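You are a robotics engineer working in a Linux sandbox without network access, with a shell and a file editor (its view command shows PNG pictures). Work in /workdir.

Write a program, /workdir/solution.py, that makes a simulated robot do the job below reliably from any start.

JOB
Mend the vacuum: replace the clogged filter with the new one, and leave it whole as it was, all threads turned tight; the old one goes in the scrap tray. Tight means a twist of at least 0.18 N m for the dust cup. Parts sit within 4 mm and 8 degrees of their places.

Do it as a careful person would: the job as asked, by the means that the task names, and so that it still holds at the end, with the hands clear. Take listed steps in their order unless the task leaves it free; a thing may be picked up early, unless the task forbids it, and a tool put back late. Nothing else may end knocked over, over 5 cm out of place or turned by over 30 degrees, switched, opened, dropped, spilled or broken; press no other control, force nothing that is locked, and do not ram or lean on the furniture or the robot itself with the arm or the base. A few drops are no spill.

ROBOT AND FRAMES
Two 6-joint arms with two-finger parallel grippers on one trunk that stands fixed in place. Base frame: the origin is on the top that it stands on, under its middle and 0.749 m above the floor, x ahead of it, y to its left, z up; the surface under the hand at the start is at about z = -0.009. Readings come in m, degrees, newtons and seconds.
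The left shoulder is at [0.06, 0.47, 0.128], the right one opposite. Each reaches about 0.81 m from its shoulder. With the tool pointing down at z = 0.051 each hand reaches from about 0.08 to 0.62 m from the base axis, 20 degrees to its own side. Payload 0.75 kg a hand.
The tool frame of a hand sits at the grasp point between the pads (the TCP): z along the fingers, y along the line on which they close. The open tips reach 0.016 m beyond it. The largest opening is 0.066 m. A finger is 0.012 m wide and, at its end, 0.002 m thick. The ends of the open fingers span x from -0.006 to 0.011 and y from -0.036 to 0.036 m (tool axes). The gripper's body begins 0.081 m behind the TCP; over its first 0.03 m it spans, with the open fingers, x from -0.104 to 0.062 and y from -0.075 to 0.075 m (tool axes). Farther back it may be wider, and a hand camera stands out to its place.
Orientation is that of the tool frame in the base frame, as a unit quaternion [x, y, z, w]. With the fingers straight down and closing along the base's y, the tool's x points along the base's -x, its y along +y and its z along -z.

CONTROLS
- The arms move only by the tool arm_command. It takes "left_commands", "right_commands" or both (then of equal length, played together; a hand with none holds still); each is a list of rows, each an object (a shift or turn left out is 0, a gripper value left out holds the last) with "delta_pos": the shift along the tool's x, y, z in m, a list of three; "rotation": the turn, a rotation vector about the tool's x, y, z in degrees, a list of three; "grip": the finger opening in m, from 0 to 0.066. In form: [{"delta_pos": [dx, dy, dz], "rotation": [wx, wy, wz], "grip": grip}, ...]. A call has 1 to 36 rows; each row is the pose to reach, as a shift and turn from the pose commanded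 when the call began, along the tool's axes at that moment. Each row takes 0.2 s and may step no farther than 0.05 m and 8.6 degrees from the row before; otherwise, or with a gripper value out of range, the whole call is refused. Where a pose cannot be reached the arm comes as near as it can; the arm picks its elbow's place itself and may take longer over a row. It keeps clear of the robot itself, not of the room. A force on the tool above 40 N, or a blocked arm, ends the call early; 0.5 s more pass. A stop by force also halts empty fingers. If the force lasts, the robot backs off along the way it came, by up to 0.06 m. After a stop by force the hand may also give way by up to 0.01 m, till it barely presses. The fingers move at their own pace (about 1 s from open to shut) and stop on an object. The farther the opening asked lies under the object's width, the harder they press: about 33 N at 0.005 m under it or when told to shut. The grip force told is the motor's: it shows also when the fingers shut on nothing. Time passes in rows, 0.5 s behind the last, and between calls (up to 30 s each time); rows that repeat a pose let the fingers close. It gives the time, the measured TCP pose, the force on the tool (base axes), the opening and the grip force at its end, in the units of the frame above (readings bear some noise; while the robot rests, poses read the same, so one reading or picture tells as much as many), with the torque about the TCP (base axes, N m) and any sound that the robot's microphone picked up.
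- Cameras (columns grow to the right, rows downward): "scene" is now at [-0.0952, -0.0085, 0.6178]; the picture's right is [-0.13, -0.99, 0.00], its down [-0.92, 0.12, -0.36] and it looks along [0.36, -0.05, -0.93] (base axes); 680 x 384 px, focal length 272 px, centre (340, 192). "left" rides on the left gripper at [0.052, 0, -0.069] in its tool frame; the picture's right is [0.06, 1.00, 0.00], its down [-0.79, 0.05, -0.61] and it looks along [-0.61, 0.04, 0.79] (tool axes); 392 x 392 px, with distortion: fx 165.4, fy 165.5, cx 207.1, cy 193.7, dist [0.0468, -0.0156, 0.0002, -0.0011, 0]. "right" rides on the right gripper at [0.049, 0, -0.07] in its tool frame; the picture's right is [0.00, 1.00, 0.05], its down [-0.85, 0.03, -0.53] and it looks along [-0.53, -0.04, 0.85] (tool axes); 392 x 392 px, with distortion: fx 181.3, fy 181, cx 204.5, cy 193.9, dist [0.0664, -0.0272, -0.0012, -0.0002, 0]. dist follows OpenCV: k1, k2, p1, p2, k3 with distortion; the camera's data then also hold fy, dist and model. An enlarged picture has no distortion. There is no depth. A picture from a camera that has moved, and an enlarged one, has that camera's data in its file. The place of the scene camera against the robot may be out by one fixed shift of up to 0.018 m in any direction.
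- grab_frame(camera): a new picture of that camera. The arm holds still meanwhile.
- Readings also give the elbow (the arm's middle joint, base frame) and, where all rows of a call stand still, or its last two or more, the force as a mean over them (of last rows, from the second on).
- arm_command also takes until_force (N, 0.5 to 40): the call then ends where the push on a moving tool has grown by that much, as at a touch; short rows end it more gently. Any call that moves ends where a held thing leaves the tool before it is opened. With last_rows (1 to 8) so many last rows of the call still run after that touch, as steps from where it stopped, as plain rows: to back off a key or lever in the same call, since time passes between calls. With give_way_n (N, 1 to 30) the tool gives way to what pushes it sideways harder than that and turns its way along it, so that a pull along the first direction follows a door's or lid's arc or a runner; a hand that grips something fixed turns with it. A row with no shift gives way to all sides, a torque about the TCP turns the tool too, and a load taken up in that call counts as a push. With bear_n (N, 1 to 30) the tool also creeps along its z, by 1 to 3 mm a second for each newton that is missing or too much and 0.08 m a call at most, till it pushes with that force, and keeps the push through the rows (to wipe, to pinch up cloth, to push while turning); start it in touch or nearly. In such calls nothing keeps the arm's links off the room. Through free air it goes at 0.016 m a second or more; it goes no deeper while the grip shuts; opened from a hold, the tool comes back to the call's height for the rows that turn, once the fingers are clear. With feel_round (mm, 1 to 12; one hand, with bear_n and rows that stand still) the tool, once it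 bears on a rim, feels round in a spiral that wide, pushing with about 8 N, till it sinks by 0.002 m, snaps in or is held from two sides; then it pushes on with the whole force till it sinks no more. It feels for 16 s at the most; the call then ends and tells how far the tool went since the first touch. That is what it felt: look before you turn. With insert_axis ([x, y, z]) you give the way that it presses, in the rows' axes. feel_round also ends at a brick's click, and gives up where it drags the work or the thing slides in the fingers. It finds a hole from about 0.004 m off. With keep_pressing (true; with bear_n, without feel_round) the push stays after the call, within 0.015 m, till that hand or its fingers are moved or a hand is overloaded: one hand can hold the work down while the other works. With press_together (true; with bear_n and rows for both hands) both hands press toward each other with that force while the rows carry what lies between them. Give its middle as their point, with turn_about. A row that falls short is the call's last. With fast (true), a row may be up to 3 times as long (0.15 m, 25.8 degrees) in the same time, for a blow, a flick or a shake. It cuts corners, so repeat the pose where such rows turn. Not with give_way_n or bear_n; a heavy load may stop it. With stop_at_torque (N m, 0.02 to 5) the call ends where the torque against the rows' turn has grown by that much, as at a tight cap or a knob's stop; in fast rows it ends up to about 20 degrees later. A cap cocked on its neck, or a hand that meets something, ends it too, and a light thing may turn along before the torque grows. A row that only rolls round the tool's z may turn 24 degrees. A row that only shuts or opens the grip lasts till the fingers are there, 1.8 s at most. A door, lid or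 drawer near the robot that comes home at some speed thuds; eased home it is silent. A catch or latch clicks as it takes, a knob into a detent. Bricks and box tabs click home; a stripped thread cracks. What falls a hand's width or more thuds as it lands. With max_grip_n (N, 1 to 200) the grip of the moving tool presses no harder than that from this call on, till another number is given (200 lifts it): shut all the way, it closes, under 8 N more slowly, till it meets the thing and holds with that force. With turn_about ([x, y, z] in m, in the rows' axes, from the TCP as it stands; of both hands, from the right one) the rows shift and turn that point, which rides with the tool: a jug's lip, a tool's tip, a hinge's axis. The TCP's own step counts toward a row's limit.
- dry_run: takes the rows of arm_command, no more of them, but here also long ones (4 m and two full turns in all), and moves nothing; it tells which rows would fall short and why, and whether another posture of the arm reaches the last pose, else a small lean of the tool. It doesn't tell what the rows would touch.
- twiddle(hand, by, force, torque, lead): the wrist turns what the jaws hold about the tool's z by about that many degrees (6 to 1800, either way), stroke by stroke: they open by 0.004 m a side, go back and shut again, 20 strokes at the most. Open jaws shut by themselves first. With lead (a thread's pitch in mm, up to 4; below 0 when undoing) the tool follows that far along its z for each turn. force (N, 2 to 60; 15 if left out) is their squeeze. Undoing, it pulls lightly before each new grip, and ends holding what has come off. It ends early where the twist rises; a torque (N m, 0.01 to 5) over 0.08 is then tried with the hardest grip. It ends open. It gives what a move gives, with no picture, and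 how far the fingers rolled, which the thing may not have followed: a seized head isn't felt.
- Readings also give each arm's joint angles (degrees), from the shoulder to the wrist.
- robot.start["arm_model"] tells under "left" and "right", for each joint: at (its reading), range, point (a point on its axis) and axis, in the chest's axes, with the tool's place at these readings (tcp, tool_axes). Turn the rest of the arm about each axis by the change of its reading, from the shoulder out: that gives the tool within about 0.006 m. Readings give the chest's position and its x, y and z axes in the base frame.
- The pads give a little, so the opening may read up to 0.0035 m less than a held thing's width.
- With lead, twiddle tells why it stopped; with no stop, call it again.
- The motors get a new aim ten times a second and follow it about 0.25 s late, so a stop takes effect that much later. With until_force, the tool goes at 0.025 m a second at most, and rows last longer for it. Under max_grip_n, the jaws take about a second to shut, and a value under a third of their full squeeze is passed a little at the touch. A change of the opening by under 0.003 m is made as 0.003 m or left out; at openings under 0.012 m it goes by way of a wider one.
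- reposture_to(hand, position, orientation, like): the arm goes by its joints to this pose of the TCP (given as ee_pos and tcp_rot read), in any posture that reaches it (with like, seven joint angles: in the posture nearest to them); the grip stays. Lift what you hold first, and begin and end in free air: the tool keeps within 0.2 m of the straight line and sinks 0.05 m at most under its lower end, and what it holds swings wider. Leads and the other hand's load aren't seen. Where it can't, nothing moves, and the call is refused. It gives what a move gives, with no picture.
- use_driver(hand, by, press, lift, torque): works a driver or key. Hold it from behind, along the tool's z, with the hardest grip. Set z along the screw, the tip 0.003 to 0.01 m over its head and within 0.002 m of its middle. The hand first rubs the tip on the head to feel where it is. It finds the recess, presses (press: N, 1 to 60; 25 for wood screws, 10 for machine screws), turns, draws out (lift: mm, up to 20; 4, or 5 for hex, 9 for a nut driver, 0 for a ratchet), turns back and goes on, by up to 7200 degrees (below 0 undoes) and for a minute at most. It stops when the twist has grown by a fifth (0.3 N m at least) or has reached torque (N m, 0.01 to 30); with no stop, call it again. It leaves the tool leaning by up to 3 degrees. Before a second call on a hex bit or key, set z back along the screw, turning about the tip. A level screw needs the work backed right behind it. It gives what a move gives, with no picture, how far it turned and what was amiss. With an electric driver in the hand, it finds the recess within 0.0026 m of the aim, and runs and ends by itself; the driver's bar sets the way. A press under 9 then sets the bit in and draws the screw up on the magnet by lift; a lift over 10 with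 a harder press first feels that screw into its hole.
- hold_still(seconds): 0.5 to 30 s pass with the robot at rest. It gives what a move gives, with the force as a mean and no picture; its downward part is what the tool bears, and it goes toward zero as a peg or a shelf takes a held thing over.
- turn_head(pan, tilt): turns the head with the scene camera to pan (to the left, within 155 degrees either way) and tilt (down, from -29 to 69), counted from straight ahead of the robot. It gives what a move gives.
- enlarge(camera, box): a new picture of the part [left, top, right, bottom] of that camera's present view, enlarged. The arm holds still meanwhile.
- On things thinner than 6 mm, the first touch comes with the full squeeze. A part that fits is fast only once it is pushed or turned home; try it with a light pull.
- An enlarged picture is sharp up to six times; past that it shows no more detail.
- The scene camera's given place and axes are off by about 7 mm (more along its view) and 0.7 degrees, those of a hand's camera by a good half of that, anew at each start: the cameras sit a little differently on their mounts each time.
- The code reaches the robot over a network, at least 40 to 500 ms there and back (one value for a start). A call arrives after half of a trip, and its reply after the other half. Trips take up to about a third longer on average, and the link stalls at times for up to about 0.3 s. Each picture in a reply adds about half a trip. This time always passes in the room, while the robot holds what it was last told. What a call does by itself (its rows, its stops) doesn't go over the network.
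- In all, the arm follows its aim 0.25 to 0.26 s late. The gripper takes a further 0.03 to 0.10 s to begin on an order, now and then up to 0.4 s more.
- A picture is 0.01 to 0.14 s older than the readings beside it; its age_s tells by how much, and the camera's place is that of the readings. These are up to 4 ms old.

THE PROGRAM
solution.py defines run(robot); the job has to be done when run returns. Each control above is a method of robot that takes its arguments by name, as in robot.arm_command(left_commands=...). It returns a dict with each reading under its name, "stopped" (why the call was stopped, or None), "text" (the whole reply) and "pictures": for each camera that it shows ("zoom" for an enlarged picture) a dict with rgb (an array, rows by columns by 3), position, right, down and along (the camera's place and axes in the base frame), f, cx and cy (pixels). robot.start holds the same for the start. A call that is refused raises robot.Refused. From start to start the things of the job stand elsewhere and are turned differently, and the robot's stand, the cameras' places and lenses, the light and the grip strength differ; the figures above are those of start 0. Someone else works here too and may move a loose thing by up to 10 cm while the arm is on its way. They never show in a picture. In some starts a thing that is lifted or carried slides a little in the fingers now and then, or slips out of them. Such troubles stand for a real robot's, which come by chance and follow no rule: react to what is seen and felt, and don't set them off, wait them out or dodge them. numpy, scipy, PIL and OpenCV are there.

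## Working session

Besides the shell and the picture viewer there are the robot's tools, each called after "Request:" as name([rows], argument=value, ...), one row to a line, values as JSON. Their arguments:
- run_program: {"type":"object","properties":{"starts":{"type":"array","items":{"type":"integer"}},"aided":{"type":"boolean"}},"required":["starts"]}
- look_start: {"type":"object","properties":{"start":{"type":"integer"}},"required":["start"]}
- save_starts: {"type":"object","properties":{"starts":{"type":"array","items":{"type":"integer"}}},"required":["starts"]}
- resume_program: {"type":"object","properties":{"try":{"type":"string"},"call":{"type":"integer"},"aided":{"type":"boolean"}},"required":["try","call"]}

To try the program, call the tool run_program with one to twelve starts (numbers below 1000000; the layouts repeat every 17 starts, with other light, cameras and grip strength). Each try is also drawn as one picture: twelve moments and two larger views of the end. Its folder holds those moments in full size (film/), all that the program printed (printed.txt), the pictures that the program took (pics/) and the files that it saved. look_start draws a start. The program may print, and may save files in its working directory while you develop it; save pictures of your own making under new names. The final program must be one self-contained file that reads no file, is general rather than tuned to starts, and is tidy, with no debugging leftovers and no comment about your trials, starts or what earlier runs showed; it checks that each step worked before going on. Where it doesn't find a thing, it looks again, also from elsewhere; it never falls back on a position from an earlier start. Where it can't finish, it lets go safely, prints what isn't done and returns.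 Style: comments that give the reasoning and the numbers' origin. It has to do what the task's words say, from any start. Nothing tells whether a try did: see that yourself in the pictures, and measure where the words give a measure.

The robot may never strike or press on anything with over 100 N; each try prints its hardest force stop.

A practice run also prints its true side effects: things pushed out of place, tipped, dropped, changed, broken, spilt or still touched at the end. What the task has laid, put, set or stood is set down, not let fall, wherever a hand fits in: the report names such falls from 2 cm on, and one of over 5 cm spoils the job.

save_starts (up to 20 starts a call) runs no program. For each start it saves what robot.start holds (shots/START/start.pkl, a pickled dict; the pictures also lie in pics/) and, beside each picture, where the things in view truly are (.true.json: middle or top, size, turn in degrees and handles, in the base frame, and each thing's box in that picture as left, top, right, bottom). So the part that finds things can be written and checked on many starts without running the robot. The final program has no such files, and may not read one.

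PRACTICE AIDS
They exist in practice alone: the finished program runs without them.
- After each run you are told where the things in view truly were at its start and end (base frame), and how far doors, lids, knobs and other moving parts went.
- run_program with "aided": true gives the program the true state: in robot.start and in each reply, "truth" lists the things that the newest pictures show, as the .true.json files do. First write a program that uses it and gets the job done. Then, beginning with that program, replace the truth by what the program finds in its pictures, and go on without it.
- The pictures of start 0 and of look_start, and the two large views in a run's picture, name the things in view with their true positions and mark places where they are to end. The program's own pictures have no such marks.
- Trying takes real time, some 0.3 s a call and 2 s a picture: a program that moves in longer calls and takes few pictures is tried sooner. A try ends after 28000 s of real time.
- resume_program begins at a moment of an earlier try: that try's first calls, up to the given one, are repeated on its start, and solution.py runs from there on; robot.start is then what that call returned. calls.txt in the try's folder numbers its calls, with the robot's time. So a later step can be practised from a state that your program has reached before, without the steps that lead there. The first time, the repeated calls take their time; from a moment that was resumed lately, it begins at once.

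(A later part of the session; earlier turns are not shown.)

```bash
cd /workdir && cat src/d_bench.py src/e_plan.py
```

```text
# ---------------------------------------------------------------- the bench

# The robot's own feet, measured in scene pictures: the outline of the left arm's
# base plate, and the top of the camera mast, which leans back from the origin.
PLATE_CORNERS = np.array([(0.17, 0.578, 0), (0.17, 0.359, 0), (-0.155, 0.359, 0), (-0.155, 0.578, 0), (-0.05, 0.578, 0)])
MAST_TOP = np.array([-0.16, 0, 0.6])
MAST_BALLS = np.array([(*t * MAST_TOP, 0.025) for t in np.linspace(0, 1, 21)])
TRAY_RIM, TRAY_FLOOR = 0.027, 0.004

# An upright block: its middle, its turn, half its size, a margin rounded onto that, and its top.
Block = namedtuple("Block", "middle yaw half margin top")
ROBOT_BLOCKS = [Block(np.zeros(3), 0, (0, 0), 0.055, 0.025)] + [
    Block(np.array([x, y, 0]), 0, half, margin, top) for y in (-0.47, 0.47) for x, half, margin, top in (
        (0.008, (0.163, 0.11), 0, 0.002), (0.06, (0, 0), 0.1, 0.012), (-0.04, (0.1, 0.06), 0, 0.075),
        (0.06, (0, 0), 0.075, 0.085), (0.06, (0, 0), 0.065, 0.18))]


def distance_to_block(points, block):
    outside = np.maximum(abs(((points - block.middle) @ about(UP, block.yaw))[..., :2]) - block.half, 0)
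    beside, above = length(outside) - block.margin, points[..., 2] - block.top
    return np.hypot(np.maximum(beside, 0), np.maximum(above, 0)) + np.minimum(np.maximum(beside, above), 0)


def balls_of(part, pose):
    """Balls (x, y, z, radius) that roughly cover a part."""
    z = np.linspace(8, part.shape.height - 8, int(part.shape.height / 14))
    return np.c_[pose.foot + part.mm * z[:, None] * pose.axis, part.mm * part.shape.radius_at(z)]


def skin_of(part, pose):
    """Points on a part's surface."""
    spokes = about(pose.axis, np.arange(0, 360, 45)) @ unit(np.cross(pose.axis, LEFT))
    z = np.linspace(0, part.shape.height, 4)[:, None, None]
    return (pose.foot + part.mm * (z * pose.axis + part.shape.radius_at(z) * spokes)).reshape(-1, 3)


def tray_in(view, allowed):
    """The scrap tray as a block: a red patch of its size (about 0.125 by 0.095 m), or None."""
    red = cv2.morphologyEx(view.colours["red"].astype(np.uint8), cv2.MORPH_OPEN, np.ones((3, 3)))
    for patch in blobs(red, 100)[:5]:
        rim = view.on_level(patch, TABLE + TRAY_RIM)
        (x, y), size, yaw = cv2.minAreaRect(rim[:, :2].astype(np.float32) * 1000)
        middle = np.array([x / 1000, y / 1000, TABLE])
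        if 80 < min(size) < 135 and 110 < max(size) < 165 and allowed(middle):
            return Block(middle, yaw, np.array(size) / 2000, 0, TABLE + TRAY_RIM)
    return None


class Bench:
    """What the head camera shows of the table, and what the arms have to keep clear of."""

    def __init__(self, link):
        self.link = link
        self.view = None
        self.outline = None  # corners of the table top
        self.fixtures = []  # the leaflet and the wall
        self.tray = None
        self.parts = []  # those with a pose stand or lie on the table

    def overview(self):
        picture = self.link.call("grab_frame", camera="scene")["pictures"]["scene"]
        self.view = View(picture, *((self.view.eye, self.view.axes) if self.view else camera_of(picture)))
        return self.view

    def enlarged(self, box):
        picture = self.link.call("enlarge", camera="scene", box=box)["pictures"]["zoom"]
        return View(picture, self.view.eye, self.view.axes)

    def look(self, points, radius):
        return self.enlarged(self.view.box(np.array(points), radius))

    def survey(self):
        """Calibrate the head camera by the base plates, then map the table and what is fixed on it."""
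        self.view = None
        view = self.overview()
        edges = np.stack([PLATE_CORNERS[:-1], PLATE_CORNERS[1:]], 1)
        eye, axes, support = true_camera([(view, *straight_edges(np.vstack([edges, edges * [1, -1, 1]]), 0.008))],
                                         reach=0.035, skew=0.7)
        if support > 0.5:
            view.eye, view.axes = eye, axes
        bare = self.table_mask()
        pieces = [piece for piece in blobs(bare, 500) if length(view.on_level(piece, TABLE)).min() < 0.6]
        if not pieces:
            raise Trouble("the table top cannot be made out")
        self.outline = cv2.convexHull(view.on_level(np.vstack(pieces), TABLE)[:, :2].astype(np.float32))[:, 0]
        self.fixtures = self.leaflet_and_wall(bare) or self.fixtures

    def table_mask(self):
        """Pixels with the tint of the top that the mast stands on; the grey base plates give the white balance."""
        view = self.view
        logs = np.log(cv2.GaussianBlur(view.rgb, (0, 0), 1.0) + 4)
        tint = (logs[..., 0] - logs[..., 1]) + 1j * (logs[..., 2] - logs[..., 1])

        def typical(points):
            tints = view.pick(tint, points)
            return np.median(tints.real) + 1j * np.median(tints.imag)

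        grey = typical(lattice(spread(0.13, 0.01), (-0.42, -0.38, 0.38, 0.42), [0]))
        table = typical(lattice(spread(0.1, 0.01) + 0.03, spread(0.22, 0.01), [TABLE]))
        likeness = (tint - grey) / (table - grey)
        mask = (likeness.real > 0.55) & (abs(likeness.imag) < 0.45 * likeness.real)
        return cv2.morphologyEx(mask.astype(np.uint8), cv2.MORPH_OPEN, np.ones((5, 5)))

    def leaflet_and_wall(self, bare):
        """Blocks for the leaflet and for the wall that it stands in front of.

        The leaflet is a white board 0.4 m wide that rises 0.26 m at about 63 degrees,
        on a stand 0.19 m deep. It is where such a board would look white, with table round it.
        """
        view = self.view
        tone = view.rgb.min(2)
        white = np.where(bare, -1, tone > 1.1 * np.median(tone[bare > 0])).astype(np.float32)
        for centre in np.linspace(0, 0.7, 60)[:, None] * MAST_TOP:
            size = 0.04 * view.focal / ((centre - view.eye) @ view.axes[2])
            cv2.circle(white, view.pixel(centre).astype(int).tolist(), int(size), 0, -1)
        board = np.vstack([lattice([0.008, 0.03, 0.12], np.linspace(-0.185, 0.185, 10)),
                           lattice([0.015, 0.045, 0.06, 0.08], [-0.19, 0.19])])
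        board = np.c_[0.51 * board[:, 0], board[:, ::-1]]
        around = np.vstack([lattice([-0.01], np.linspace(-0.2, 0.2, 12), [0]), board[-8:] * [1, 1.16, 1]])
        places = lattice(np.arange(-0.4, 0.8, 0.008), spread(0.8, 0.008), [TABLE])
        border = cv2.dilate(1 - bare, np.ones((5, 5)))
        places = places[(self.inside(places) > 0.03) & (view.pick(border, places) > 0)]
        best, yaw, middle = 0.7, None, None
        for turn in range(0, 360, 3):
            # The table ends at the wall, about 0.25 m behind the board's lower edge.
            back = about(UP, turn)[:, 0]
            tried = places[(self.outline @ back[:2]).max() - places @ back < 0.4][:, None]
            scores = (view.pick(white, tried + board @ about(UP, -turn)).mean(1)
                      - view.pick(white, tried + around @ about(UP, -turn)).mean(1))
            if scores.max(initial=0) > best:
                best, yaw, middle = scores.max(), turn, tried[scores.argmax(), 0]
        if yaw is None:
            return []
        back = about(UP, yaw)[:, 0]
        steps = [Block(middle + back * (0.1 + 0.48 * (top - 0.03)), yaw, (0.1, 0.215), 0, TABLE + top)
                 for top in np.arange(0.03, 0.28, 0.03)]
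        return steps + [Block(middle + back * 1.2, yaw, (0.5, 2), 0.5, 2)]

    def inside(self, points):
        """How far points lie inside the table's edge."""
        inward = unit(np.roll(self.outline, -1, 0) - self.outline)[:, ::-1] * [-1, 1]
        return (points[..., :2] @ inward.T - (self.outline * inward).sum(1)).min(-1)

    def distance(self, points, skip=(), balls=()):
        """From points to the nearest obstacle, leaving out the things in skip and adding balls."""
        blocks = ROBOT_BLOCKS + self.fixtures + ([self.tray] if self.tray and "tray" not in skip else [])
        balls = np.vstack([MAST_BALLS, *balls, *(balls_of(p, p.pose) for p in self.parts if p.pose and p not in skip)])
        squares = (points ** 2).sum(-1)[..., None] - 2 * points @ balls[:, :3].T + (balls[:, :3] ** 2).sum(1)
        to_balls = (np.sqrt(abs(squares)) - balls[:, 3]).min(-1)
        return np.min([to_balls] + [distance_to_block(points, block) for block in blocks], 0)

    def places(self, step, margin, skip=()):
        """A grid of places on the table, at least margin from its edge and from what is fixed."""
        grid = lattice(np.arange(-0.3, 0.8, step), spread(0.8, step), [TABLE])
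        grid = grid[self.inside(grid) > margin]
        return grid[self.distance(grid, [*self.parts, *skip]) > margin]

    def hints(self, part, view, near, arms):
        """Places where something of the part's size stands out from the table, the likeliest first."""
        feet = self.places(0.004, 0.006, ["tray"])
        middles = feet + UP * min(part.height / 2, 0.05)
        circle = about(UP, np.arange(0, 360, 30))[..., 0] * part.radius
        inner, outer = (view.pick(view.oddness, middles[:, None] + size * circle).mean(1) for size in (0.5, 2.2))
        merits = inner - outer + part.colour_match(view, feet, UP)
        feet, middles, merits = (values[merits > 0.15] for values in (feet, middles, merits))
        merits /= 1 + (length(feet - near) / 0.4) ** 2
        # Known things and the arms stand out too, so what lies in line with them comes last.
        sight = middles[:, None] + (view.eye - middles)[:, None] * np.linspace(-0.04, 0.7, 36)[:, None]
        merits[self.distance(sight, [part, "tray"], arms).min(1, initial=1) < 0.008] *= 0.3
        for _ in range(6):
            if merits.any():
                foot = feet[merits.argmax()]
                merits[length(feet - foot) < 0.035] = 0
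                yield foot

    def find(self, part, view, look, tilt, near, arms):
        """Check the hints of a part in a view by a close look at each. Gives that close view and the pose, or None."""
        for foot in self.hints(part, view, near, arms):
            close = look(part.ends(Pose(foot, UP)), part.radius + 0.025)
            fit = part.locate(close, Pose(foot, UP), 0.025, tilt, depth=0.08 * length(foot - close.eye))
            if (fit and fit.support > 0.6 and part.colour_match(close, fit.pose.foot[None], fit.pose.axis)[0] > 0.3
                    and self.distance(close.on_level(close.pixel(fit.pose.foot), TABLE) + UP * 0.01, [part, "tray"]) > 0):
                return close, fit.pose
        return None


# ---------------------------------------------------------------- planning

# Joint ranges that keep clear of the stops, of a stretched elbow (which shakes)
# and of a straight wrist (where the forearm would spin).
JOINTS_FROM_ABOVE = np.array([[-165, -98, 48, -80, 12, -165], [165, 66, 166, 80, 122, 165]])
JOINTS_FROM_THE_SIDE = np.array([[-165, -98, 48, -80, -98, -165], [165, 66, 166, 80, -12, 165]])

# Ways to take a standing part: (turn from the arm's own bearing, lean).
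UPRIGHT_GRASPS = np.array([(turn, 0) for turn in range(-150, 151, 30)])
ALL_GRASPS = np.vstack([UPRIGHT_GRASPS, lattice([0, -30, 30, -155, 155], [15, 30, 45]),
                        lattice([0, -30, 30, -90, 90], [-15, -30]), lattice([-90, 90], [15, 30])])

CARRY_GAP = 0.03  # kept under a carried part, which may slide down in the fingers
# Merits are clearances between balls that stand some 15 mm proud of what they cover.
ROOMY = 0.035  # more than this is worth nothing more
FAIR = 0.008
CRAMPED = -0.015  # the least that may be tried
HOPELESS = -1.0

# The holder points 15 degrees below level. Flatter, its camera would meet the table;
# steeper, the bracket on its back would meet the worker's fingers.
HOLDER_LEAN = 75
HOLDER_STANDOFF = 0.09
# The worker can roll this far to each side before its camera nears that bracket.
HALF_STROKE = 55


class Planner:
    """Chooses places, grasps and ways that both arms can reach with room to spare."""

    def __init__(self, bench, arms):
        self.bench, self.arms = bench, arms
        self.reserved = []  # balls that mark where the holder is going to be

    def other(self, arm):
        return self.arms[arm is self.arms[0]]

    def other_balls(self, arm):
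        """The other arm, swollen by what the two arms' readings may differ."""
        return [self.other(arm).bulk() + [0, 0, 0, 0.01]]

    def room(self, arm, q, skip, balls, opening=WIDE_OPEN):
        """The least clearance of the arm for each row of joint angles."""
        centres, radii = arm.balls(q, opening)
        upper_arm = unit(linkage(arm.side, q)[3] - SHOULDER[arm.side])[:, None]
        offsets = centres[:, :-7] - SHOULDER[arm.side]
        along = np.clip((offsets * upper_arm).sum(2, keepdims=True), 0, UPPER_ARM)
        to_itself = length(offsets - along * upper_arm) - radii[:-7] - 0.025
        return np.minimum((self.bench.distance(centres, skip, balls) - radii).min(1), to_itself.min(1))

    def merit(self, arm, tcps, frames, skip, balls, limits=JOINTS_FROM_ABOVE):
        """Clearance up to ROOMY, less a toll for a stretched elbow; HOPELESS out of reach."""
        q = joint_angles(arm.side, tcps, frames)
        reached = ((q > limits[0]) & (q < limits[1])).all(-1)
        merit = np.full(reached.shape, HOPELESS)
        if reached.any():
            q = q[reached]
            room = np.hstack([self.room(arm, rows, skip, balls) for rows in np.array_split(q, 1 + len(q) // 500)])
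            merit[reached] = np.minimum(room, ROOMY) - 0.0007 * np.maximum(73 - q[:, 2], 0)
        return merit

    def grasps(self, arm, part, feet, grasps, balls=None, skip=()):
        """Merit and tool frame of each grasp (columns) for the part standing at each of the feet (rows)."""
        balls = self.other_balls(arm) if balls is None else balls
        turn, lean = grasps.T
        frames = tool_frame(arm.bearing(feet)[:, None] + turn, lean)
        merits = [self.merit(arm, feet[:, None] + UP * z, frames, [part, *skip], balls)
                  for z in (part.grasp_mm * part.mm, part.height + HEADROOM)]
        return np.min(merits, 0) - 0.0003 * lean - 0.00004 * abs(turn), frames

    def grasp(self, arm, part, foot, grasps=ALL_GRASPS, balls=None, skip=()):
        """The best grasp at one place: its merit and its tool frame."""
        merits, frames = self.grasps(arm, part, foot[None], grasps, balls, skip)
        return merits.max(), frames[0, merits.argmax()]

    def releases(self, arm):
        """The grasps that stand the arm's load upright."""
        lean = np.degrees(np.arctan2(-arm.hold.axis[0], -arm.hold.axis[2]))
        return UPRIGHT_GRASPS + [0, lean]

    def spot(self, arm, near, taker=None, taker_grasps=UPRIGHT_GRASPS, taker_balls=()):
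        """A free place for the arm's load near a point, if possible where another hand can take it."""
        part = arm.load
        feet = self.bench.places(0.02, 0.04)
        feet = feet[(self.bench.inside(feet) > 0.06) & (feet[:, 0] > 0.01)]  # the mast bars the way behind it
        merits, frames = self.grasps(arm, part, feet, self.releases(arm), self.other_balls(arm) + self.reserved)
        # Fingers and camera need about 0.09 m round each of the other parts when they come for those.
        others = [length((feet - p.grasp_point(p.pose))[:, :2]) - p.radius for p in self.bench.parts if p.pose]
        apart = np.min(others, 0, initial=1)
        score = merits.max(1) + 0.5 * np.minimum(apart - part.radius - 0.07, 0) - 0.02 * length(feet - near)
        if taker:
            taken = self.grasps(taker, part, feet, taker_grasps, taker_balls)[0].max(1)
            score += (taken > FAIR + 0.004) * (merits.max(1) > FAIR) * (0.03 + 0.5 * taken)
        for best in np.argsort(-score)[:60:4]:
            foot, frame = feet[best], frames[best, merits[best].argmax()]
            if merits[best].max() > 0 and self.way(arm, arm.pose_over(foot, frame, CARRY_GAP)) is not None:
                return foot, frame
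        raise Trouble(f"there is no free place for the {part.name}")

    def rest(self, arm, bearing):
        """The hand high up and drawn in, where it hides least of the table from the head camera."""
        return SHOULDER[arm.side] + about(UP, bearing) @ [0.24, 0, 0.2], tool_frame(bearing)

    def resting_pose(self, arm):
        inward = np.arange(0, 111, 10) * -np.sign(SHOULDER[arm.side][1])
        merits = self.merit(arm, *self.rest(arm, inward), (), ())
        return self.rest(arm, inward[np.argmax(merits - 0.0001 * abs(inward))])

    def holder_poses(self, holder, feet, height):
        """The holder's frame and its TCP when holding, standing off, and standing off high."""
        frame = tool_frame(holder.bearing(feet), HOLDER_LEAN)
        hold = feet + UP * height
        off = hold - HOLDER_STANDOFF * about(UP, holder.bearing(feet))[..., 0]
        return frame, (hold, off, off + UP * 0.1)

    def worker_frame(self, holder, feet, roll=0):
        """Fingers down, with the camera on the side away from the holder."""
        return tool_frame(holder.bearing(feet) + 180 + roll)

    def work_place(self, vacuum, height):
        """Who works, who holds, where the vacuum is to stand, and the tool frame for moving it there.

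        It stays where it is (no frame) if both hands have room there.
        """
        home, skip, plans = vacuum.pose.foot, [vacuum], []
        for worker in self.arms:
            holder = self.other(worker)
            feet = self.bench.places(0.015, 0.05)
            feet = np.vstack([home, feet[self.bench.inside(feet) > 0.1]])
            reach = length((feet - SHOULDER[worker.side])[:, :2])
            feet, reach = (values[(reach > 0.26) & (reach < 0.47)] for values in (feet, reach))
            frame, stations = self.holder_poses(holder, feet, height)
            merits = [self.merit(holder, tcp, frame, skip, (), JOINTS_FROM_THE_SIDE)
                      for tcp in (*stations, (stations[0] + stations[1]) / 2)]
            ends = (joint_angles(holder.side, stations[2], frame),
                    joint_angles(holder.side, *self.rest(holder, holder.bearing(feet))))
            merits += [self.room(holder, q, skip, ()) for q in np.linspace(*ends, 5)]
            merits += [self.merit(worker, feet + UP * z, self.worker_frame(holder, feet, roll), skip, ())
                       for roll in np.linspace(-HALF_STROKE, HALF_STROKE, 5) for z in (0.11, vacuum.height + HEADROOM)]
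            merits.append(self.bench.distance(feet + UP * 0.02, skip) - vacuum.radius)
            # Moving costs as much as 12 mm of clearance. The worker is steadiest at a reach of 0.38 m.
            way = length(feet - home)
            scores = np.min(merits, 0) - 0.012 * (way > 0) - 0.015 * way - 0.03 * abs(reach - 0.38)
            for best in np.argsort(-scores)[:12]:
                merit, carry = (ROOMY, None)
                if way[best] > 0:
                    merit, carry = self.carrying_frame(worker, vacuum, home, feet[best])
                plans.append((scores[best] + min(merit - 0.01, 0), worker, holder, feet[best], carry))
        score, *plan = max(plans, key=lambda plan: plan[0], default=[HOPELESS])
        if score < -0.025:
            raise Trouble("there is no place where both hands reach the vacuum")
        return plan

    def carrying_frame(self, arm, part, start, end):
        """The best tool frame that serves at both ends of a move, so that the part is not turned."""
        feet = np.linspace(start, end, 3)
        turn, lean = lattice(np.arange(-165, 166, 15), [0, 15, 30]).T
        frames = tool_frame(arm.bearing(feet[1]) + turn, lean)
        merits = np.min([self.merit(arm, feet[:, None] + UP * z, frames, [part], ())
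                         for z in (part.grasp_mm * part.mm, part.height + HEADROOM)], (0, 1)) - 0.0005 * lean - 0.00004 * abs(turn)
        return merits.max(), frames[merits.argmax()]

    def way(self, arm, goal, skip=()):
        """Joint angles for going up, round the shoulder and down to a pose, as low as is clear, or None."""
        start, balls = arm.pose(), self.other_balls(arm)
        ends = np.array([arm.joints(), arm.joints_for(*goal)])
        low = np.minimum(JOINTS_FROM_ABOVE[0] - [0, 0, 15, 0, 0, 0], ends.min(0)) - 3
        high = np.maximum(JOINTS_FROM_ABOVE[1], ends.max(0)) + 3

        def room(q):
            clear = self.room(arm, q, skip, balls, arm.reading("width"))
            if arm.load:
                tcp, frame = linkage(arm.side, q)[:2]
                points = tcp[:, None] + skin_of(arm.load, arm.hold) @ np.swapaxes(frame, 1, 2)
                clear = np.minimum(clear, self.bench.distance(points, skip, balls).min(1) - 0.008)
            return clear

        def arc(a, b, inward, hump):
            qa, qb = arm.joints_for(*a), arm.joints_for(*b)
            polar = [[length((p - SHOULDER[arm.side])[:2]), arm.bearing(p), p[2] - SHOULDER[arm.side][2]]
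                     for p in (a[0], b[0])]

            def at(t):
                reach, bearing, rise = (polar[0] + t[:, None] * np.subtract(*polar[::-1])).T
                offsets = np.c_[reach, 0 * t, rise] + np.sin(np.pi * t)[:, None] * [-inward, 0, hump]
                return (SHOULDER[arm.side] + (about(UP, bearing) @ offsets[..., None])[..., 0],
                        about(UP, bearing) @ arm.tilt @ about(UP, -bearing)
                        @ linkage(arm.side, qa + t[:, None] * (qb - qa))[1])

            tcps, frames = at(np.linspace(0, 1, 21))
            turns = length(rotation_vector(np.swapaxes(frames[:-1], 1, 2) @ frames[1:]))
            return arm.joints_for(*at(eased(20 * max(length(np.diff(tcps, axis=0)).max() / 0.03, turns.max() / 7.5))))

        def raised(tcp, frame, level):
            """The pose lifted to a level, or as far toward it as the joints allow."""
            tcps = tcp + UP * np.linspace(0, max(level - tcp[2], 0), 20)[:, None]
            q = arm.joints_for(tcps, frame)
            return tcps[np.cumprod(((q > low + 2) & (q < high - 2)).all(1)).sum() - 1], frame

        # Near its ends a way need not be roomier than they are.
        at_start, at_goal = room(ends) - 0.002
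        ways = []
        for level, inward in lattice(np.arange(0, 0.37, 0.02), [0, 0.07, 0.14]):
            a, b = raised(*start, level), raised(*goal, level)
            path = np.vstack([arm.line(start, a)] * int(a[0][2] > start[0][2])
                             + [arc(a, b, inward, max(level - (a[0][2] + b[0][2]) / 2, 0))]
                             + [arm.line(b, goal)] * int(b[0][2] > goal[0][2]))
            if ((path > low) & (path < high)).all():
                tcps = linkage(arm.side, path)[0]
                needed = np.minimum(0.025, np.minimum(at_start + 0.15 * length(tcps - start[0]),
                                                      at_goal + 0.15 * length(tcps - goal[0])))
                ways.append(((needed - room(path)).max(), path))
                if ways[-1][0] <= 0:
                    break
        lack, path = min(ways, key=lambda way: way[0] + 2e-5 * len(way[1]), default=(1, None))
        return path if lack < 0.014 else None
```

```bash
cd /workdir && cat dev/spy.py dev/ed.py dev/tr.sh dev/tools.py dev/show.py dev/hist.py; ls dev runs | head -120
```

```text
# ======== development only: log everything
import pickle as _pk, traceback as _tb, time as _time, sys as _sys
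np.set_printoptions(precision=4, suppress=True, linewidth=200, legacy='1.25')
_LOG = []; _TXT = []; _ST = dict(n=0, truth={}, clock=0, depth=0)
_print = print
def print(*a):
    _TXT.append('## ' + ' '.join(map(str, a)))
    if str(a[0])[0].isupper(): _print('[%d %.0fs]' % (_ST['n'], _ST['clock']), *a)
def _where():
    f = _sys._getframe(2); out = []
    while f:
        n = f.f_code.co_name
        if n[0] not in '_<' and n not in ('call', 'send', 'follow', 'run', 'attempt', 'main') and 'self' in f.f_locals: out.append(n)
        f = f.f_back
    return '>'.join(out[::-1])
class _Spy:
    def __init__(s, r): s.r = r; s.start = r.start; s.Refused = r.Refused; _LOG.append(dict(kind='start', n=0, rep=r.start))
    def __getattr__(s, name):
        def _f(**k):
            w = _where()
            try: rep = getattr(s.r, name)(**k)
            except s.Refused as e:
                _TXT.append('REFUSED %s %s %s' % (w, name, e)); raise
            _ST['n'] += 1; _ST['clock'] = rep.get('clock', _ST['clock']); line = '%d %.0fs %s' % (_ST['n'], _ST['clock'], w)
            h = 'left' if 'left_commands' in k else 'right' if 'right_commands' in k else k.get('hand')
            if h:
                line += ' %s %s F%s T%s w%.1f g%.0f' % (h[0], np.round(np.array(rep[h + '_ee_pos']) * 1000, 1), np.round(rep[h + '_wrist_force']).astype(int), rep[h + '_torque'][2], rep[h + '_width'] * 1000, rep[h + '_gripper_force'])
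                extra = [l for l in rep['text'].split('\n') if l.strip() and l.split(':')[0] not in rep and 'joints allow' not in l]
                snd = {kk: v for kk, v in rep.items() if 'sound' in kk or 'heard' in kk}
                if rep['stopped'] or extra or snd: line += ' !! %s %s %s' % (rep['stopped'], ' '.join(extra)[:300], snd or '')
            for t in rep.get('truth') or []:
                o = _ST['truth'].get(t['name']); _ST['truth'][t['name']] = t
                if 'centre' in t and 'inside' not in t['name'] and (o is None or length(np.subtract(o['centre'], t['centre'])) > .0015 or abs((o.get('tilt') or 0) - (t.get('tilt') or 0)) > 1):
                    line += ' {%s %s t%s y%s}' % (t['name'].replace('steel filter ', '').replace('vacuum ', ''), np.round(np.array(t['centre']) * 1000).astype(int), t.get('tilt'), t.get('yaw'))
            _TXT.append(line)
            _LOG.append(dict(kind='call', n=_ST['n'], name=name, where=w, rep=rep, args=k))
            return rep
        return _f
_vinit = View.__init__
def _vi(self, picture, eye, axes):
    _vinit(self, picture, eye, axes); self.n = _ST['n']; self.picture = {k: picture[k] for k in ('rgb', 'f', 'cx', 'cy')}
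    _LOG.append(dict(kind='view', n=self.n, where=_where(), pic=self.picture, eye=eye, axes=axes, truth=dict(_ST['truth'])))
View.__init__ = _vi
def _pd(p): return dict(name=p.name, scale=p.scale, grasp=p.grasp_mm, height=float(p.shape.height))
def _wrap(fn):
    def _g(self, view, seeds, *a, **k):
        _ST['depth'] += 1; t = _time.process_time()
        try: fit = fn(self, view, seeds, *a, **k)
        finally: _ST['depth'] -= 1
        if not _ST['depth']:
            import inspect; b = inspect.signature(fn).bind(self, view, seeds, *a, **k); b.apply_defaults(); b = dict(b.arguments)
            scr = [(s.reading('width') if isinstance(s, Arm) else _pd(s), tuple(p)) for s, p in b.pop('screens')]
            sd = [tuple(seeds)] if isinstance(seeds, Pose) else [tuple(x) for x in seeds]; w = _where(); ref = sd[0] if 'load' in w else sd[len(sd) // 2]
            _LOG.append(dict(kind='fit', fn=fn.__name__, n=view.n, where=w, part=_pd(self), pic=view.picture, eye=view.eye, axes=view.axes, seeds=sd, ref=ref, screens=scr,
                             args={x: y for x, y in b.items() if x not in ('self', 'view', 'seeds', 'pose')}, fit=fit and (tuple(fit.pose), fit.support), truth=dict(_ST['truth'])))
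            _TXT.append('      fit %s: ' % self.name + ('NONE' if not fit else 'q%.2f foot %s d %s ax %s' % (fit.support, np.round(fit.pose.foot * 1000, 1), np.round((fit.pose.foot - ref[0]) * 1000, 1), np.round(np.degrees(fit.pose.axis[:2]), 1))) + ' %.1fs' % (_time.process_time() - t))
        return fit
    return _g
Part.best_fit = _wrap(Part.best_fit); Part.refine = _wrap(Part.refine)
import io as _io
class _P(_pk.Pickler):
    def reducer_override(s, o):
        if isinstance(o, type) and globals().get(o.__name__) is o and o.__module__ == Job.__module__: return eval, (o.__name__,)
        if isinstance(o, _Spy): return type(None), ()
        if isinstance(o, View): return View, (o.picture, o.eye, o.axes)
        return NotImplemented
_JOB = []; _ji = Job.__init__
def _jinit(self, robot): _ji(self, robot); _JOB[:] = [self]
Job.__init__ = _jinit
def _snap(why):
    try:
        b = _io.BytesIO(); _P(b).dump(_JOB[0]); _LOG.append(dict(kind='snap', n=_ST['n'], why=why, job=b.getvalue()))
    except Exception as e: _TXT.append('snap failed %r' % e)
def _tinit(self, msg): Exception.__init__(self, msg); _TXT.append('## RAISED in ' + _where()); _snap(msg)
Trouble.__init__ = _tinit
_att = Job.attempt
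def _attempt(self, step, *a): _snap('step %s %s' % (step.__name__, [x.name for x in a])); return _att(self, step, *a)
Job.attempt = _attempt
_run = run
def run(robot):
    try: _run(_Spy(robot))
    except Exception: print("CRASH", ">".join("%s:%d" % (f.name, f.lineno) for f in _tb.extract_tb(_sys.exc_info()[2])[3:]), repr(_sys.exc_info()[1]))
    finally:
        open('trace.txt', 'w').write('\n'.join(_TXT) + '\n'); _pk.dump(_LOG, open('log.pkl', 'wb'))
def sub(f,a,b):
    f='/workdir/'+f; s=open(f).read(); assert s.count(a)==1,(f,a,s.count(a)); open(f,'w').write(s.replace(a,b))
def block(f,a,b,new):
    """replace from the start of a up to the start of b (None: the end)"""
    f='/workdir/'+f; s=open(f).read(); assert s.count(a)==1,(f,a,s.count(a)); i=s.index(a); j=len(s) if b is None else s.index(b,i+1); open(f,'w').write(s[:i]+new+s[j:])
#!/bin/bash
# tr.sh run from to
awk -v a=$2 -v b=$3 '/^[0-9]/{n=$1} n>=a&&n<=b' /workdir/runs/$1/trace.txt | grep -v -E '(look|enlarged)$' | sed -E 's/ +/ /g; s/\[ /[/g; s/^([0-9]+) [0-9]+s ([a-z_]+>)*([a-z_]+>[a-z_]+)/\1 \3/; s/ [0-9.]+s$//' | cut -c1-${4:-210}
import glob,pickle,json,time
exec(''.join(open(f).read() for f in sorted(glob.glob('/workdir/src/*.py'))))
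np.set_printoptions(precision=4,suppress=True,linewidth=200,legacy='1.25')
def canvas(v,z=1):
    return cv2.resize((255*(v.rgb/255.)**0.7).astype(np.uint8),None,fx=z,fy=z,interpolation=cv2.INTER_CUBIC)
def dots(im,v,P,z=1,col=(0,255,0)):
    for p in (v.pixel(P)+.5)*z-.5:
        if abs(p).max()<5000: cv2.circle(im,(int(round(p[0])),int(round(p[1]))),0 if z<1.5 else 1,col,-1)
def draw(v,items,z=1,text=''):
    im=canvas(v,z)
    for (part,pose,scr),col in zip(items,((0,255,0),(255,0,0),(255,255,0),(255,0,255))*9):
        m=part.outline(v,pose,scr)
        if len(m): dots(im,v,part.curve(pose,v.eye,m)[0],z,col)
    for i,t in enumerate(text.split('\n')): cv2.putText(im,t,(3,14+15*i),0,.45,(255,255,0))
    return im
def sheet(ims,cols,path='/tmp/a.png'):
    H=max(i.shape[0] for i in ims); W=max(i.shape[1] for i in ims)
    ims=[np.pad(i,((0,H-i.shape[0]),(0,W-i.shape[1]),(0,0))) for i in ims]; ims+=[ims[0]*0]*(-len(ims)%cols)
    cv2.imwrite(path,np.vstack([np.hstack(ims[i:i+cols]) for i in range(0,len(ims),cols)])[...,::-1])
def layout(s): return {t['name']:t for f in glob.glob('/workdir/shots/%d/pics/*.true.json'%(s%17)) for t in json.load(open(f))['things']}
def true_scale(T): return (T['vacuum body']['size'][2]+T['dust cup']['size'][2]+T['steel filter cage']['size'][2])/.2371
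def log(run): return pickle.load(open(glob.glob('/workdir/runs/%s/log.pkl'%run)[0],'rb'))
class Fingers:
    hides=Arm.hides
    def __init__(s,w): s.w=w
    def reading(s,n): return s.w
def mkpart(d):
    h=round(d['height']); n=d['name']
    sh=(VACUUM if h>170 else BODY if h<100 else BODY.under(CAGE,92,True) if h>132 else BODY.under(FILTER,84,True)) if n=='vacuum' else CUP if 'cup' in n else CAGE if 'cage' in n else BODY if 'body' in n else FILTER
    p=Part(n,sh,d['grasp']); p.scale=d['scale']; return p
def unpack(e):
    return View(e['pic'],e['eye'],e['axes']),mkpart(e['part']),[(mkpart(s),Pose(*p)) if isinstance(s,dict) else (Fingers(s),p) for s,p in e['screens']]
def snaps(run): return [(e['n'],e['why'],e['job']) for e in log(run) if e['kind']=='snap']
def thaw(run,n): return pickle.loads([j for m,w,j in snaps(run) if m==n][0])
# show.py run:n,n,... [run:n..]  [-z zoom] [-c cols]
exec(open('/workdir/dev/tools.py').read())
import sys
a=sys.argv[1:]; z=1; cols=4; ims=[]
while a:
    x=a.pop(0)
    if x=='-z': z=float(a.pop(0)); continue
    if x=='-c': cols=int(a.pop(0)); continue
    run,ns=x.split(':'); L=log(run)
    for n in map(int,ns.split(',')):
        es=[e for e in L if e['kind']=='fit' and e['n']==n]; items=[]; txt='%s:%d'%(run,n)
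        for e in es:
            v,p,scr=unpack(e); items.append((p,Pose(*(e['fit'][0] if e['fit'] else e['ref'])),scr)); txt+='\n%s %s'%(p.name,'%.2f'%e['fit'][1] if e['fit'] else 'NONE')
        if not es:
            e=[e for e in L if e['kind']=='view' and e['n']==n][0]; v=View(e['pic'],e['eye'],e['axes'])
        ims.append(draw(v,items,z,txt))
sheet(ims,min(cols,len(ims)))
# hist.py run name... : truth history
exec(open('/workdir/dev/tools.py').read())
import sys
L=log(sys.argv[1])
for name in sys.argv[2:]:
    last=None
    for e in L:
        if e['kind'] in('call','start'):
            for t in e['rep'].get('truth') or []:
                if t['name']==name:
                    cur=(np.round(np.array(t['centre'])*1000).astype(int),t.get('yaw'),t.get('tilt'))
                    if last is None or abs(cur[0]-last[0]).max()>(0 if 'tray' in name else 2) or abs(cur[1]-last[1])>1.5 or abs(cur[2]-last[2])>1:
                        print(name[-5:],e['n'],'>'.join(e.get('where','').split('>')[-3:]),*cur); last=cur
dev:
an2.py
an3.py
an4.py
an5.py
an6.py
arm.py
bundle.py
e1.py
e2.py
e3.py
e4.py
e5.py
e6.py
e7.py
e8.py
e9.py
ed.py
hist.py
kin.py
lib0.py
mc.py
refit.py
show.py
slides.py
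spy.py
t1.py
t2.py
t3.py
t4.py
t5.py
t6.py
tools.py
tr.sh
vis.py
x1.py

runs:
002_start0
003_start10
004_start16
005_start4
006_start4
007_start4
008_start4
009_start4
010_start4
011_start4
012_start17
012_start18
012_start19
012_start20
012_start22
012_start23
012_start24
012_start25
012_start26
012_start27
012_start29
012_start32
013_start0
013_start4
013_start7
014_start0
014_start17
014_start34
015_start0
015_start1
015_start2
015_start3
015_start4
015_start7
016_start0
016_start1
016_start2
016_start3
016_start4
016_start7
017_start7
018_start4
019_start0
020_start1
020_start10
020_start2
020_start5
020_start6
020_start8
021_start11
021_start12
021_start13
021_start14
021_start15
021_start16
021_start23
021_start9
022_start17
022_start18
022_start19
022_start20
022_start21
022_start24
022_start25
022_start26
```

```bash
cd /workdir && grep -n -E "^## |REFUSED" runs/022_start18/trace.txt | head -30; grep -c . runs/022_start18/trace.txt; grep -n "regrip" runs/022_start18/trace.txt | head -60 | cut -c1-170
```

```text
214:## proud new filter 0.0007007635065577195
224:## sits (array([-0.0001,  0.0002, -0.0008]), 0.5307530616399729)
264:## proud cage 0.0012201592116505705
273:## sits (array([ 0.001 , -0.0012,  0.0004]), 0.38001173847929137)
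317:## proud dust cup 0.006244722101274969
320:## felt -0.002432917952041924
331:## sits (array([-0.0001, -0.    ,  0.0002]), 0.11408929723322939)
396:REFUSED tighten>twist>relax>reposture reposture_to it found no way there; nothing moved
397:## RAISED in tighten>twist>relax>reposture
398:## Trouble: reposture_to was refused: it found no way there; nothing moved.
399:REFUSED recover>relax>reposture reposture_to it found no way there; nothing moved
400:## RAISED in recover>relax>reposture
401:## Trouble: reposture_to was refused: it found no way there; nothing moved.
402:REFUSED recover>relax>reposture reposture_to it found no way there; nothing moved
403:## RAISED in recover>relax>reposture
404:## Trouble: reposture_to was refused: it found no way there; nothing moved.
405:REFUSED recover>relax>reposture reposture_to it found no way there; nothing moved
406:## RAISED in recover>relax>reposture
407:## Trouble: reposture_to was refused: it found no way there; nothing moved.
408:REFUSED recover>relax>reposture reposture_to it found no way there; nothing moved
409:## RAISED in recover>relax>reposture
410:## Trouble: reposture_to was refused: it found no way there; nothing moved.
411:REFUSED recover>relax>reposture reposture_to it found no way there; nothing moved
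412:## RAISED in recover>relax>reposture
413:## Trouble: reposture_to was refused: it found no way there; nothing moved.
414:REFUSED recover>relax>reposture reposture_to it found no way there; nothing moved
415:## RAISED in recover>relax>reposture
416:## Trouble: reposture_to was refused: it found no way there; nothing moved.
417:REFUSED recover>relax>reposture reposture_to it found no way there; nothing moved
418:## RAISED in recover>relax>reposture
432
64:53 86s remove>unscrew>regrip>grip r [196.9 -77.1 135.4] F[0 0 5] T0.02 w65.7 g0
65:54 89s remove>unscrew>regrip>settle>go r [197.3 -78.3 134.4] F[-3 -8 -1] T-0.01 w65.7 g0
66:55 91s remove>unscrew>regrip>grip r [196.1 -77.9 134.6] F[-1 -2  3] T0.02 w53.2 g32
69:58 99s remove>unscrew>regrip>grip r [196.9 -76.8 135.8] F[ 4 10 -2] T0.0 w65.9 g0
70:59 105s remove>unscrew>regrip>settle>go r [196.9 -77.9 136.5] F[ 3 11 -1] T0.05 w65.9 g0
71:60 107s remove>unscrew>regrip>grip r [196.1 -77.6 136.5] F[ 4 11 -1] T0.03 w54.3 g32
74:63 115s remove>unscrew>regrip>grip r [197.9 -77.1 138.7] F[-2 -7 -6] T-0.04 w65.9 g0
75:64 121s remove>unscrew>regrip>settle>go r [197.  -77.4 136.9] F[ 4 11  2] T0.07 w65.9 g0
76:65 123s remove>unscrew>regrip>grip r [196.2 -77.  136.7] F[2 7 0] T0.03 w53.2 g31
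79:68 131s remove>unscrew>regrip>grip r [196.7 -77.7 138.2] F[-1 -6 -6] T-0.03 w65.7 g0
80:69 137s remove>unscrew>regrip>settle>go r [197.5 -77.1 136.7] F[ 2  6 -3] T0.0 w65.9 g0
81:70 139s remove>unscrew>regrip>grip r [196.5 -76.9 136.9] F[1 4 0] T-0.03 w53.4 g32
84:73 148s remove>unscrew>regrip>grip r [196.3 -77.8 137.5] F[ 5 14  1] T-0.04 w65.9 g0
85:74 154s remove>unscrew>regrip>settle>go r [197.3 -78.  139.9] F[ -4 -11  -3] T0.26 w65.7 g0
86:75 155s remove>unscrew>regrip>settle>go r [197.2 -78.  138.2] F[-1 -2  3] T0.08 w65.9 g0
87:76 157s remove>unscrew>regrip>grip r [196.5 -77.7 138.4] F[0 1 2] T-0.04 w54.3 g32
346:267 466s tighten>regrip>grip r [193.7 -76.2 139.5] F[0 2 4] T0.03 w65.9 g0
347:268 470s tighten>regrip>settle>go r [196.8 -78.3 138.5] F[ 2  1 -2] T-0.29 w65.9 g0
348:269 471s tighten>regrip>settle>go r [196.9 -78.2 138.5] F[ 1 -5 -9] T-0.17 w65.7 g0
349:270 472s tighten>regrip>settle r [196.3 -77.9 138.6] F[  2  -7 -10] T-0.19 w65.2 g0
350:271 474s tighten>regrip>settle r [195.3 -77.7 138.2] F[ 4 -3 -7] T-0.17 w65.0 g0
351:272 475s tighten>regrip>settle r [194.8 -77.5 138.3] F[  3 -10 -10] T-0.23 w64.8 g0
352:273 476s tighten>regrip>settle r [194.9 -76.5 138.7] F[ 5 -7 -7] T-0.18 w64.4 g0
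353:274 477s tighten>regrip>settle r [193.9 -76.7 138.9] F[  2 -14 -11] T-0.26 w64.6 g0
354:275 479s tighten>regrip>grip r [191.6 -74.8 139.9] F[  1 -12  -2] T-0.07 w54.3 g32 {cage [197 -75 121] t2 y-89.0} {dust cup [197 -75 144] t2 y11.0}
357:278 488s tighten>regrip>grip r [187.7 -73.1 138.1] F[5 3 6] T0.14 w65.7 g1 {dust cup [195 -76 143] t2 y-83.0}
358:279 493s tighten>regrip>settle>go r [195.7 -77.6 136.6] F[ 6 10 -2] T-0.24 w65.4 g0
359:280 495s tighten>regrip>settle>go r [195.6 -77.6 136.6] F[ 4  4 -5] T-0.15 w65.4 g0
360:281 496s tighten>regrip>settle r [195.3 -77.3 136.7] F[ 4  1 -6] T-0.15 w65.0 g0
361:282 497s tighten>regrip>settle r [194.7 -77.4 136.6] F[ 5 -2 -7] T-0.17 w64.8 g0
362:283 498s tighten>regrip>settle r [194.3 -76.9 136.5] F[ 7  4 -3] T-0.13 w64.2 g0
363:284 500s tighten>regrip>grip r [191.6 -74.8 137.3] F[ 2 -4  0] T-0.05 w53.8 g32 {new filter [198 -76 114] t2 y70.0} {cage [197 -75 121] t2 y-89.0} {dust cup [198 -75 
366:287 507s tighten>regrip>grip r [189.5 -73.4 136.5] F[-1 -3  1] T0.01 w65.9 g0
367:288 512s tighten>regrip>settle>go r [195.6 -77.6 135.8] F[ 8 13  0] T-0.14 w65.9 g0 {cage [195 -76 120] t1 y-89.0} {dust cup [195 -76 142] t1 y176.0}
368:289 514s tighten>regrip>settle>go r [195.7 -77.5 135.9] F[ 0 -6 -9] T-0.16 w65.7 g0
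369:290 515s tighten>regrip>settle r [195.5 -77.3 135.9] F[ 4  0 -8] T-0.16 w65.4 g0
370:291 516s tighten>regrip>settle r [195.1 -77.1 136. ] F[ 5  0 -8] T-0.17 w65.2 g0
371:292 517s tighten>regrip>settle r [194.3 -76.9 136. ] F[  3  -6 -10] T-0.19 w65.2 g0
372:293 519s tighten>regrip>grip r [192.1 -75.7 137.1] F[ 2 -6  0] T-0.01 w52.8 g32 {new filter [197 -76 114] t2 y70.0} {cage [197 -75 121] t2 y-89.0} {dust cup [197 -76 
375:296 526s tighten>regrip>grip r [188.9 -73.1 136. ] F[1 2 3] T0.06 w65.9 g0
376:297 531s tighten>regrip>settle>go r [195.8 -77.  134.6] F[ 6 14  0] T-0.14 w65.7 g0 {dust cup [196 -76 141] t1 y81.0}
377:298 533s tighten>regrip>settle>go r [195.4 -77.3 135.1] F[ 2 -1 -8] T-0.18 w65.5 g0
378:299 534s tighten>regrip>settle r [194.7 -77.2 135.3] F[ 3 -1 -9] T-0.2 w65.4 g0
379:300 535s tighten>regrip>settle r [194.7 -77.2 135.3] F[ 2 -4 -9] T-0.18 w65.4 g0
380:301 536s tighten>regrip>settle r [193.8 -77.7 135.5] F[  0 -10 -13] T-0.21 w65.4 g0
381:302 537s tighten>regrip>settle r [193.8 -77.7 135.5] F[  1 -10 -11] T-0.11 w65.4 g0
382:303 538s tighten>regrip>settle r [194.1 -76.8 135.7] F[  1 -12 -11] T-0.14 w64.8 g0
383:304 540s tighten>regrip>grip r [193.7 -75.1 136.7] F[ 3 -3  0] T-0.04 w54.0 g32 {new filter [199 -75 114] t2 y70.0} {cage [198 -74 121] t2 y-89.0} {dust cup [199 -75 
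386:307 548s tighten>regrip>grip r [189.3 -73.1 135.3] F[2 1 5] T0.02 w65.7 g0
387:308 553s tighten>regrip>settle>go r [195.2 -77.3 134.3] F[ 6 15  1] T-0.14 w65.5 g0
388:309 554s tighten>regrip>settle>go r [194.8 -77.6 134.8] F[ 1 -2 -8] T-0.1 w65.4 g0
389:310 556s tighten>regrip>settle r [194.6 -77.7 135.1] F[  1  -5 -11] T-0.11 w65.2 g0
390:311 557s tighten>regrip>settle r [194.4 -77.5 135.1] F[ 3  0 -8] T-0.06 w65.0 g0
391:312 558s tighten>regrip>settle r [194.3 -77.5 135.1] F[ 2 -5 -9] T-0.01 w64.8 g0
392:313 559s tighten>regrip>settle r [194.  -76.7 135.1] F[ 2 -7 -9] T-0.06 w64.8 g0
393:314 561s tighten>regrip>grip r [193.1 -75.  136.3] F[ 1 -6  0] T-0.05 w54.3 g32 {dust cup [199 -75 140] t2 y-16.0}
```

```bash
cd /workdir && ls runs/022_start18 runs/022_start18/film; for r in runs/02[012]_*; do echo "$r $(grep -E '^[0-9]+ ' $r/trace.txt | tail -1 | cut -d' ' -f1,2) $(grep -c 'Trouble' $r/trace.txt)"; done
```

```text
runs/022_start18:
calls.txt
film
film.png
log.pkl
pics
printed.txt
solution.py
trace.txt

runs/022_start18/film:
00_0s.png
01_23s.png
02_27s.png
03_66s.png
04_91s.png
05_121s.png
06_155s.png
07_205s.png
08_264s.png
09_372s.png
10_465s.png
11_571s.png
runs/020_start1 332 626s 6
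runs/020_start10 436 827s 1
runs/020_start2 320 516s 6
runs/020_start5 372 653s 1
runs/020_start6 898 1796s 6
runs/020_start8 389 646s 6
runs/021_start11 400 650s 0
runs/021_start12 409 706s 0
runs/021_start13 442 763s 1
runs/021_start14 393 720s 1
runs/021_start15 438 786s 4
runs/021_start16 375 653s 0
runs/021_start23 274 536s 7
runs/021_start9 98 177s 6
runs/022_start17 448 780s 6
runs/022_start18 316 568s 12
runs/022_start19 379 730s 0
runs/022_start20 365 989s 6
runs/022_start21 369 709s 0
runs/022_start24 459 848s 1
runs/022_start25 497 890s 1
runs/022_start26 312 584s 6
```

View /workdir/runs/022_start18/film/11_571s.png

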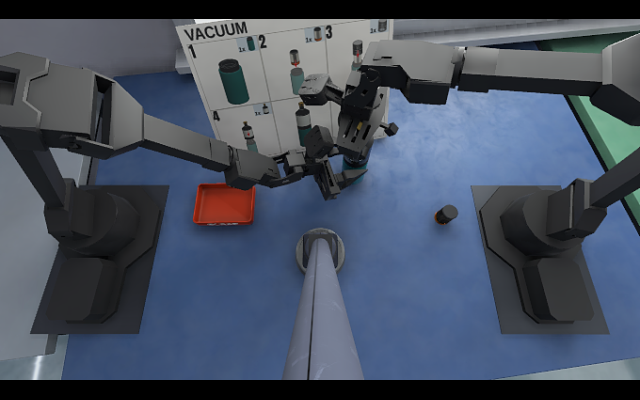

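```bash
cd /workdir && grep -n -E "^## |REFUSED" runs/022_start20/trace.txt | head -8; dev/tr.sh 022_start20 50 100 170 | tail -42
```

```text
99:## RAISED in remove>lift>shift>go
100:## Trouble: the right arm was stopped: stopped in row 11 (right hand): the force on the tool passed its limit at 40 N (the readings are from after the stop); the commanded pose is now the measured one.
108:## RAISED in recover>put>bring>travel
109:## Trouble: the dust cup slipped out of the fingers.
224:## RAISED in remove>find>search
225:## Trouble: the dust cup is not to be seen.
334:## RAISED in remove>find>search
335:## Trouble: the dust cup is not to be seen.
65 shift>go r [317.3 -105.4 126.2] F[-1 -5 -6] T0.02 w53.8 g33
66 unscrew>go r [317.5 -105.3 127.2] F[-3 -6 -4] T-0.1 w53.8 g33
67 regrip>grip r [317.9 -105.6 127.2] F[-2 -4 -2] T-0.02 w65.4 g0
68 settle>go r [316.8 -101.9 129.2] F[0 -1 -2] T-0.01 w65.7 g0
69 settle>go r [317.4 -104.6 126.9] F[7 10 1] T0.03 w65.7 g0
70 regrip>grip r [317.2 -105.5 126.8] F[7 12 2] T-0.01 w52.6 g33
71 shift>go r [317.2 -105.5 126.8] F[2 4 -4] T-0.05 w52.6 g33
72 unscrew>go r [317.7 -105.4 128.1] F[2 0 -3] T-0.06 w52.6 g33 {dust cup [317 -107 135] t0 y-174.0}
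73 regrip>grip r [317.6 -105.3 128.1] F[1 -2 -3] T-0.03 w65.2 g0
74 settle>go r [316.3 -104. 130.3] F[-4 -8 -6] T0.02 w65.5 g0
75 regrip>grip r [317.4 -104.7 130.2] F[2 -1 0] T0.02 w54.1 g33
76 shift>go r [317.4 -104.7 130.2] F[0 -1 -3] T0.04 w54.1 g33
77 unscrew>go r [316.8 -105.2 131.2] F[-3 -5 -7] T-0.05 w54.1 g33
78 regrip>grip r [317.3 -105.7 131.7] F[-3 -5 -6] T0.0 w65.7 g0
79 settle>go r [316.9 -101.9 128.7] F[1 2 3] T0.08 w65.9 g0
80 settle>go r [317.4 -104.4 130. ] F[9 14 0] T0.01 w65.9 g0
81 regrip>grip r [317.4 -105.2 129.7] F[3 6 -1] T-0.02 w53.8 g33
82 shift>go r [317.3 -105.4 129.7] F[-1 -1 -4] T0.01 w53.8 g33
83 unscrew>go r [317.5 -105.4 131.2] F[-1 -4 -1] T-0.08 w53.6 g32 {dust cup [317 -108 137] t0 y45.0}
84 shift>go r [317.4 -105.5 138.6] F[3 5 -7] T0.01 w53.6 g33
85 shift>go r [316.6 -106.7 144.5] F[-5 -9 -21] T0.04 w53.6 g33 {body [317 -111 47] t1 y-143.0} {cage [316 -110 119] t1 y-143.0} {dust cup [316 -109 142] t1 y45.0} {clogg
86 shift>go r [316.5 -109.6 185.1] F[6 7 8] T-0.05 w52.6 g29 !! stopped in row 11 (right hand): the force on the tool passed its limit at 40 N (the readings are from afte
87 relax>reposture r [316.3 -109.6 184.5] F[4 6 2] T-0.02 w52.6 g30
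## RAISED in remove>lift>shift>go
## Trouble: the right arm was stopped: stopped in row 11 (right hand): the force on the tool passed its limit at 40 N (the readings are from after the stop); the commande
88 relax>reposture r [316.3 -109.6 184.5] F[4 4 2] T-0.03 w52.6 g29
 fit dust cup: q0.26 foot [315.9 -112.1 133.9] d [0.3 0. 0.1] ax [1.5 2.6]
 fit dust cup: q0.51 foot [313.4 -111.3 118.5] d [3.9 -0.4 -15.7] ax [2.4 1.5]
 fit dust cup: q0.51 foot [313.4 -111.3 118.5] d [44.2 -10.1 -48.8] ax [2.4 1.5]
90 bring>travel r [322. -225.3 220.1] F[-6 -6 -7] T0.03 w0.0 g23 !! stopped in row 28 (right hand): the held thing left the tool; the commanded pose is now the measured o
91 relax>reposture r [322. -225.4 220.1] F[2 2 1] T-0.01 w0.0 g23
## RAISED in recover>put>bring>travel
## Trouble: the dust cup slipped out of the fingers.
92 relax>reposture r [322. -225.4 220.1] F[2 2 1] T0.01 w0.0 g23
93 recover>grip r [322. -225.4 220.1] F[2 2 0] T-0.02 w65.5 g0
94 rise>go r [321.8 -225.4 228.2] F[-3 -2 -8] T0.02 w65.5 g0
95 rest>travel r [300.1 -469.9 328.1] F[1 0 -8] T0.05 w65.5 g0
96 shift>go l [330. -112.1 130.5] F[8 -16 -11] T-0.08 w52.6 g33 {body [314 -112 114] t42 y-148.0} {cage [326 -161 167] t44 y-150.0} {dust cup [329 -173 185] t42 y-44.0} {
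97 let_go>grip l [330. -112.2 139.2] F[2 -6 -7] T0.01 w65.7 g0 {body [328 -173 19] t90 y-163.0} {cage [350 -250 15] t89 y-164.0} {dust cup [355 -264 19] t90 y17.0} {clogg
98 let_go>go l [289. -33.9 172.1] F[6 -13 -6] T0.03 w65.7 g0
99 let_go>go l [282.3 -23.8 272. ] F[0 0 -9] T-0.01 w65.7 g0
100 let_go>reposture l [162.4 249.5 323. ] F[2 -1 -8] T0.02 w65.7 g0
```

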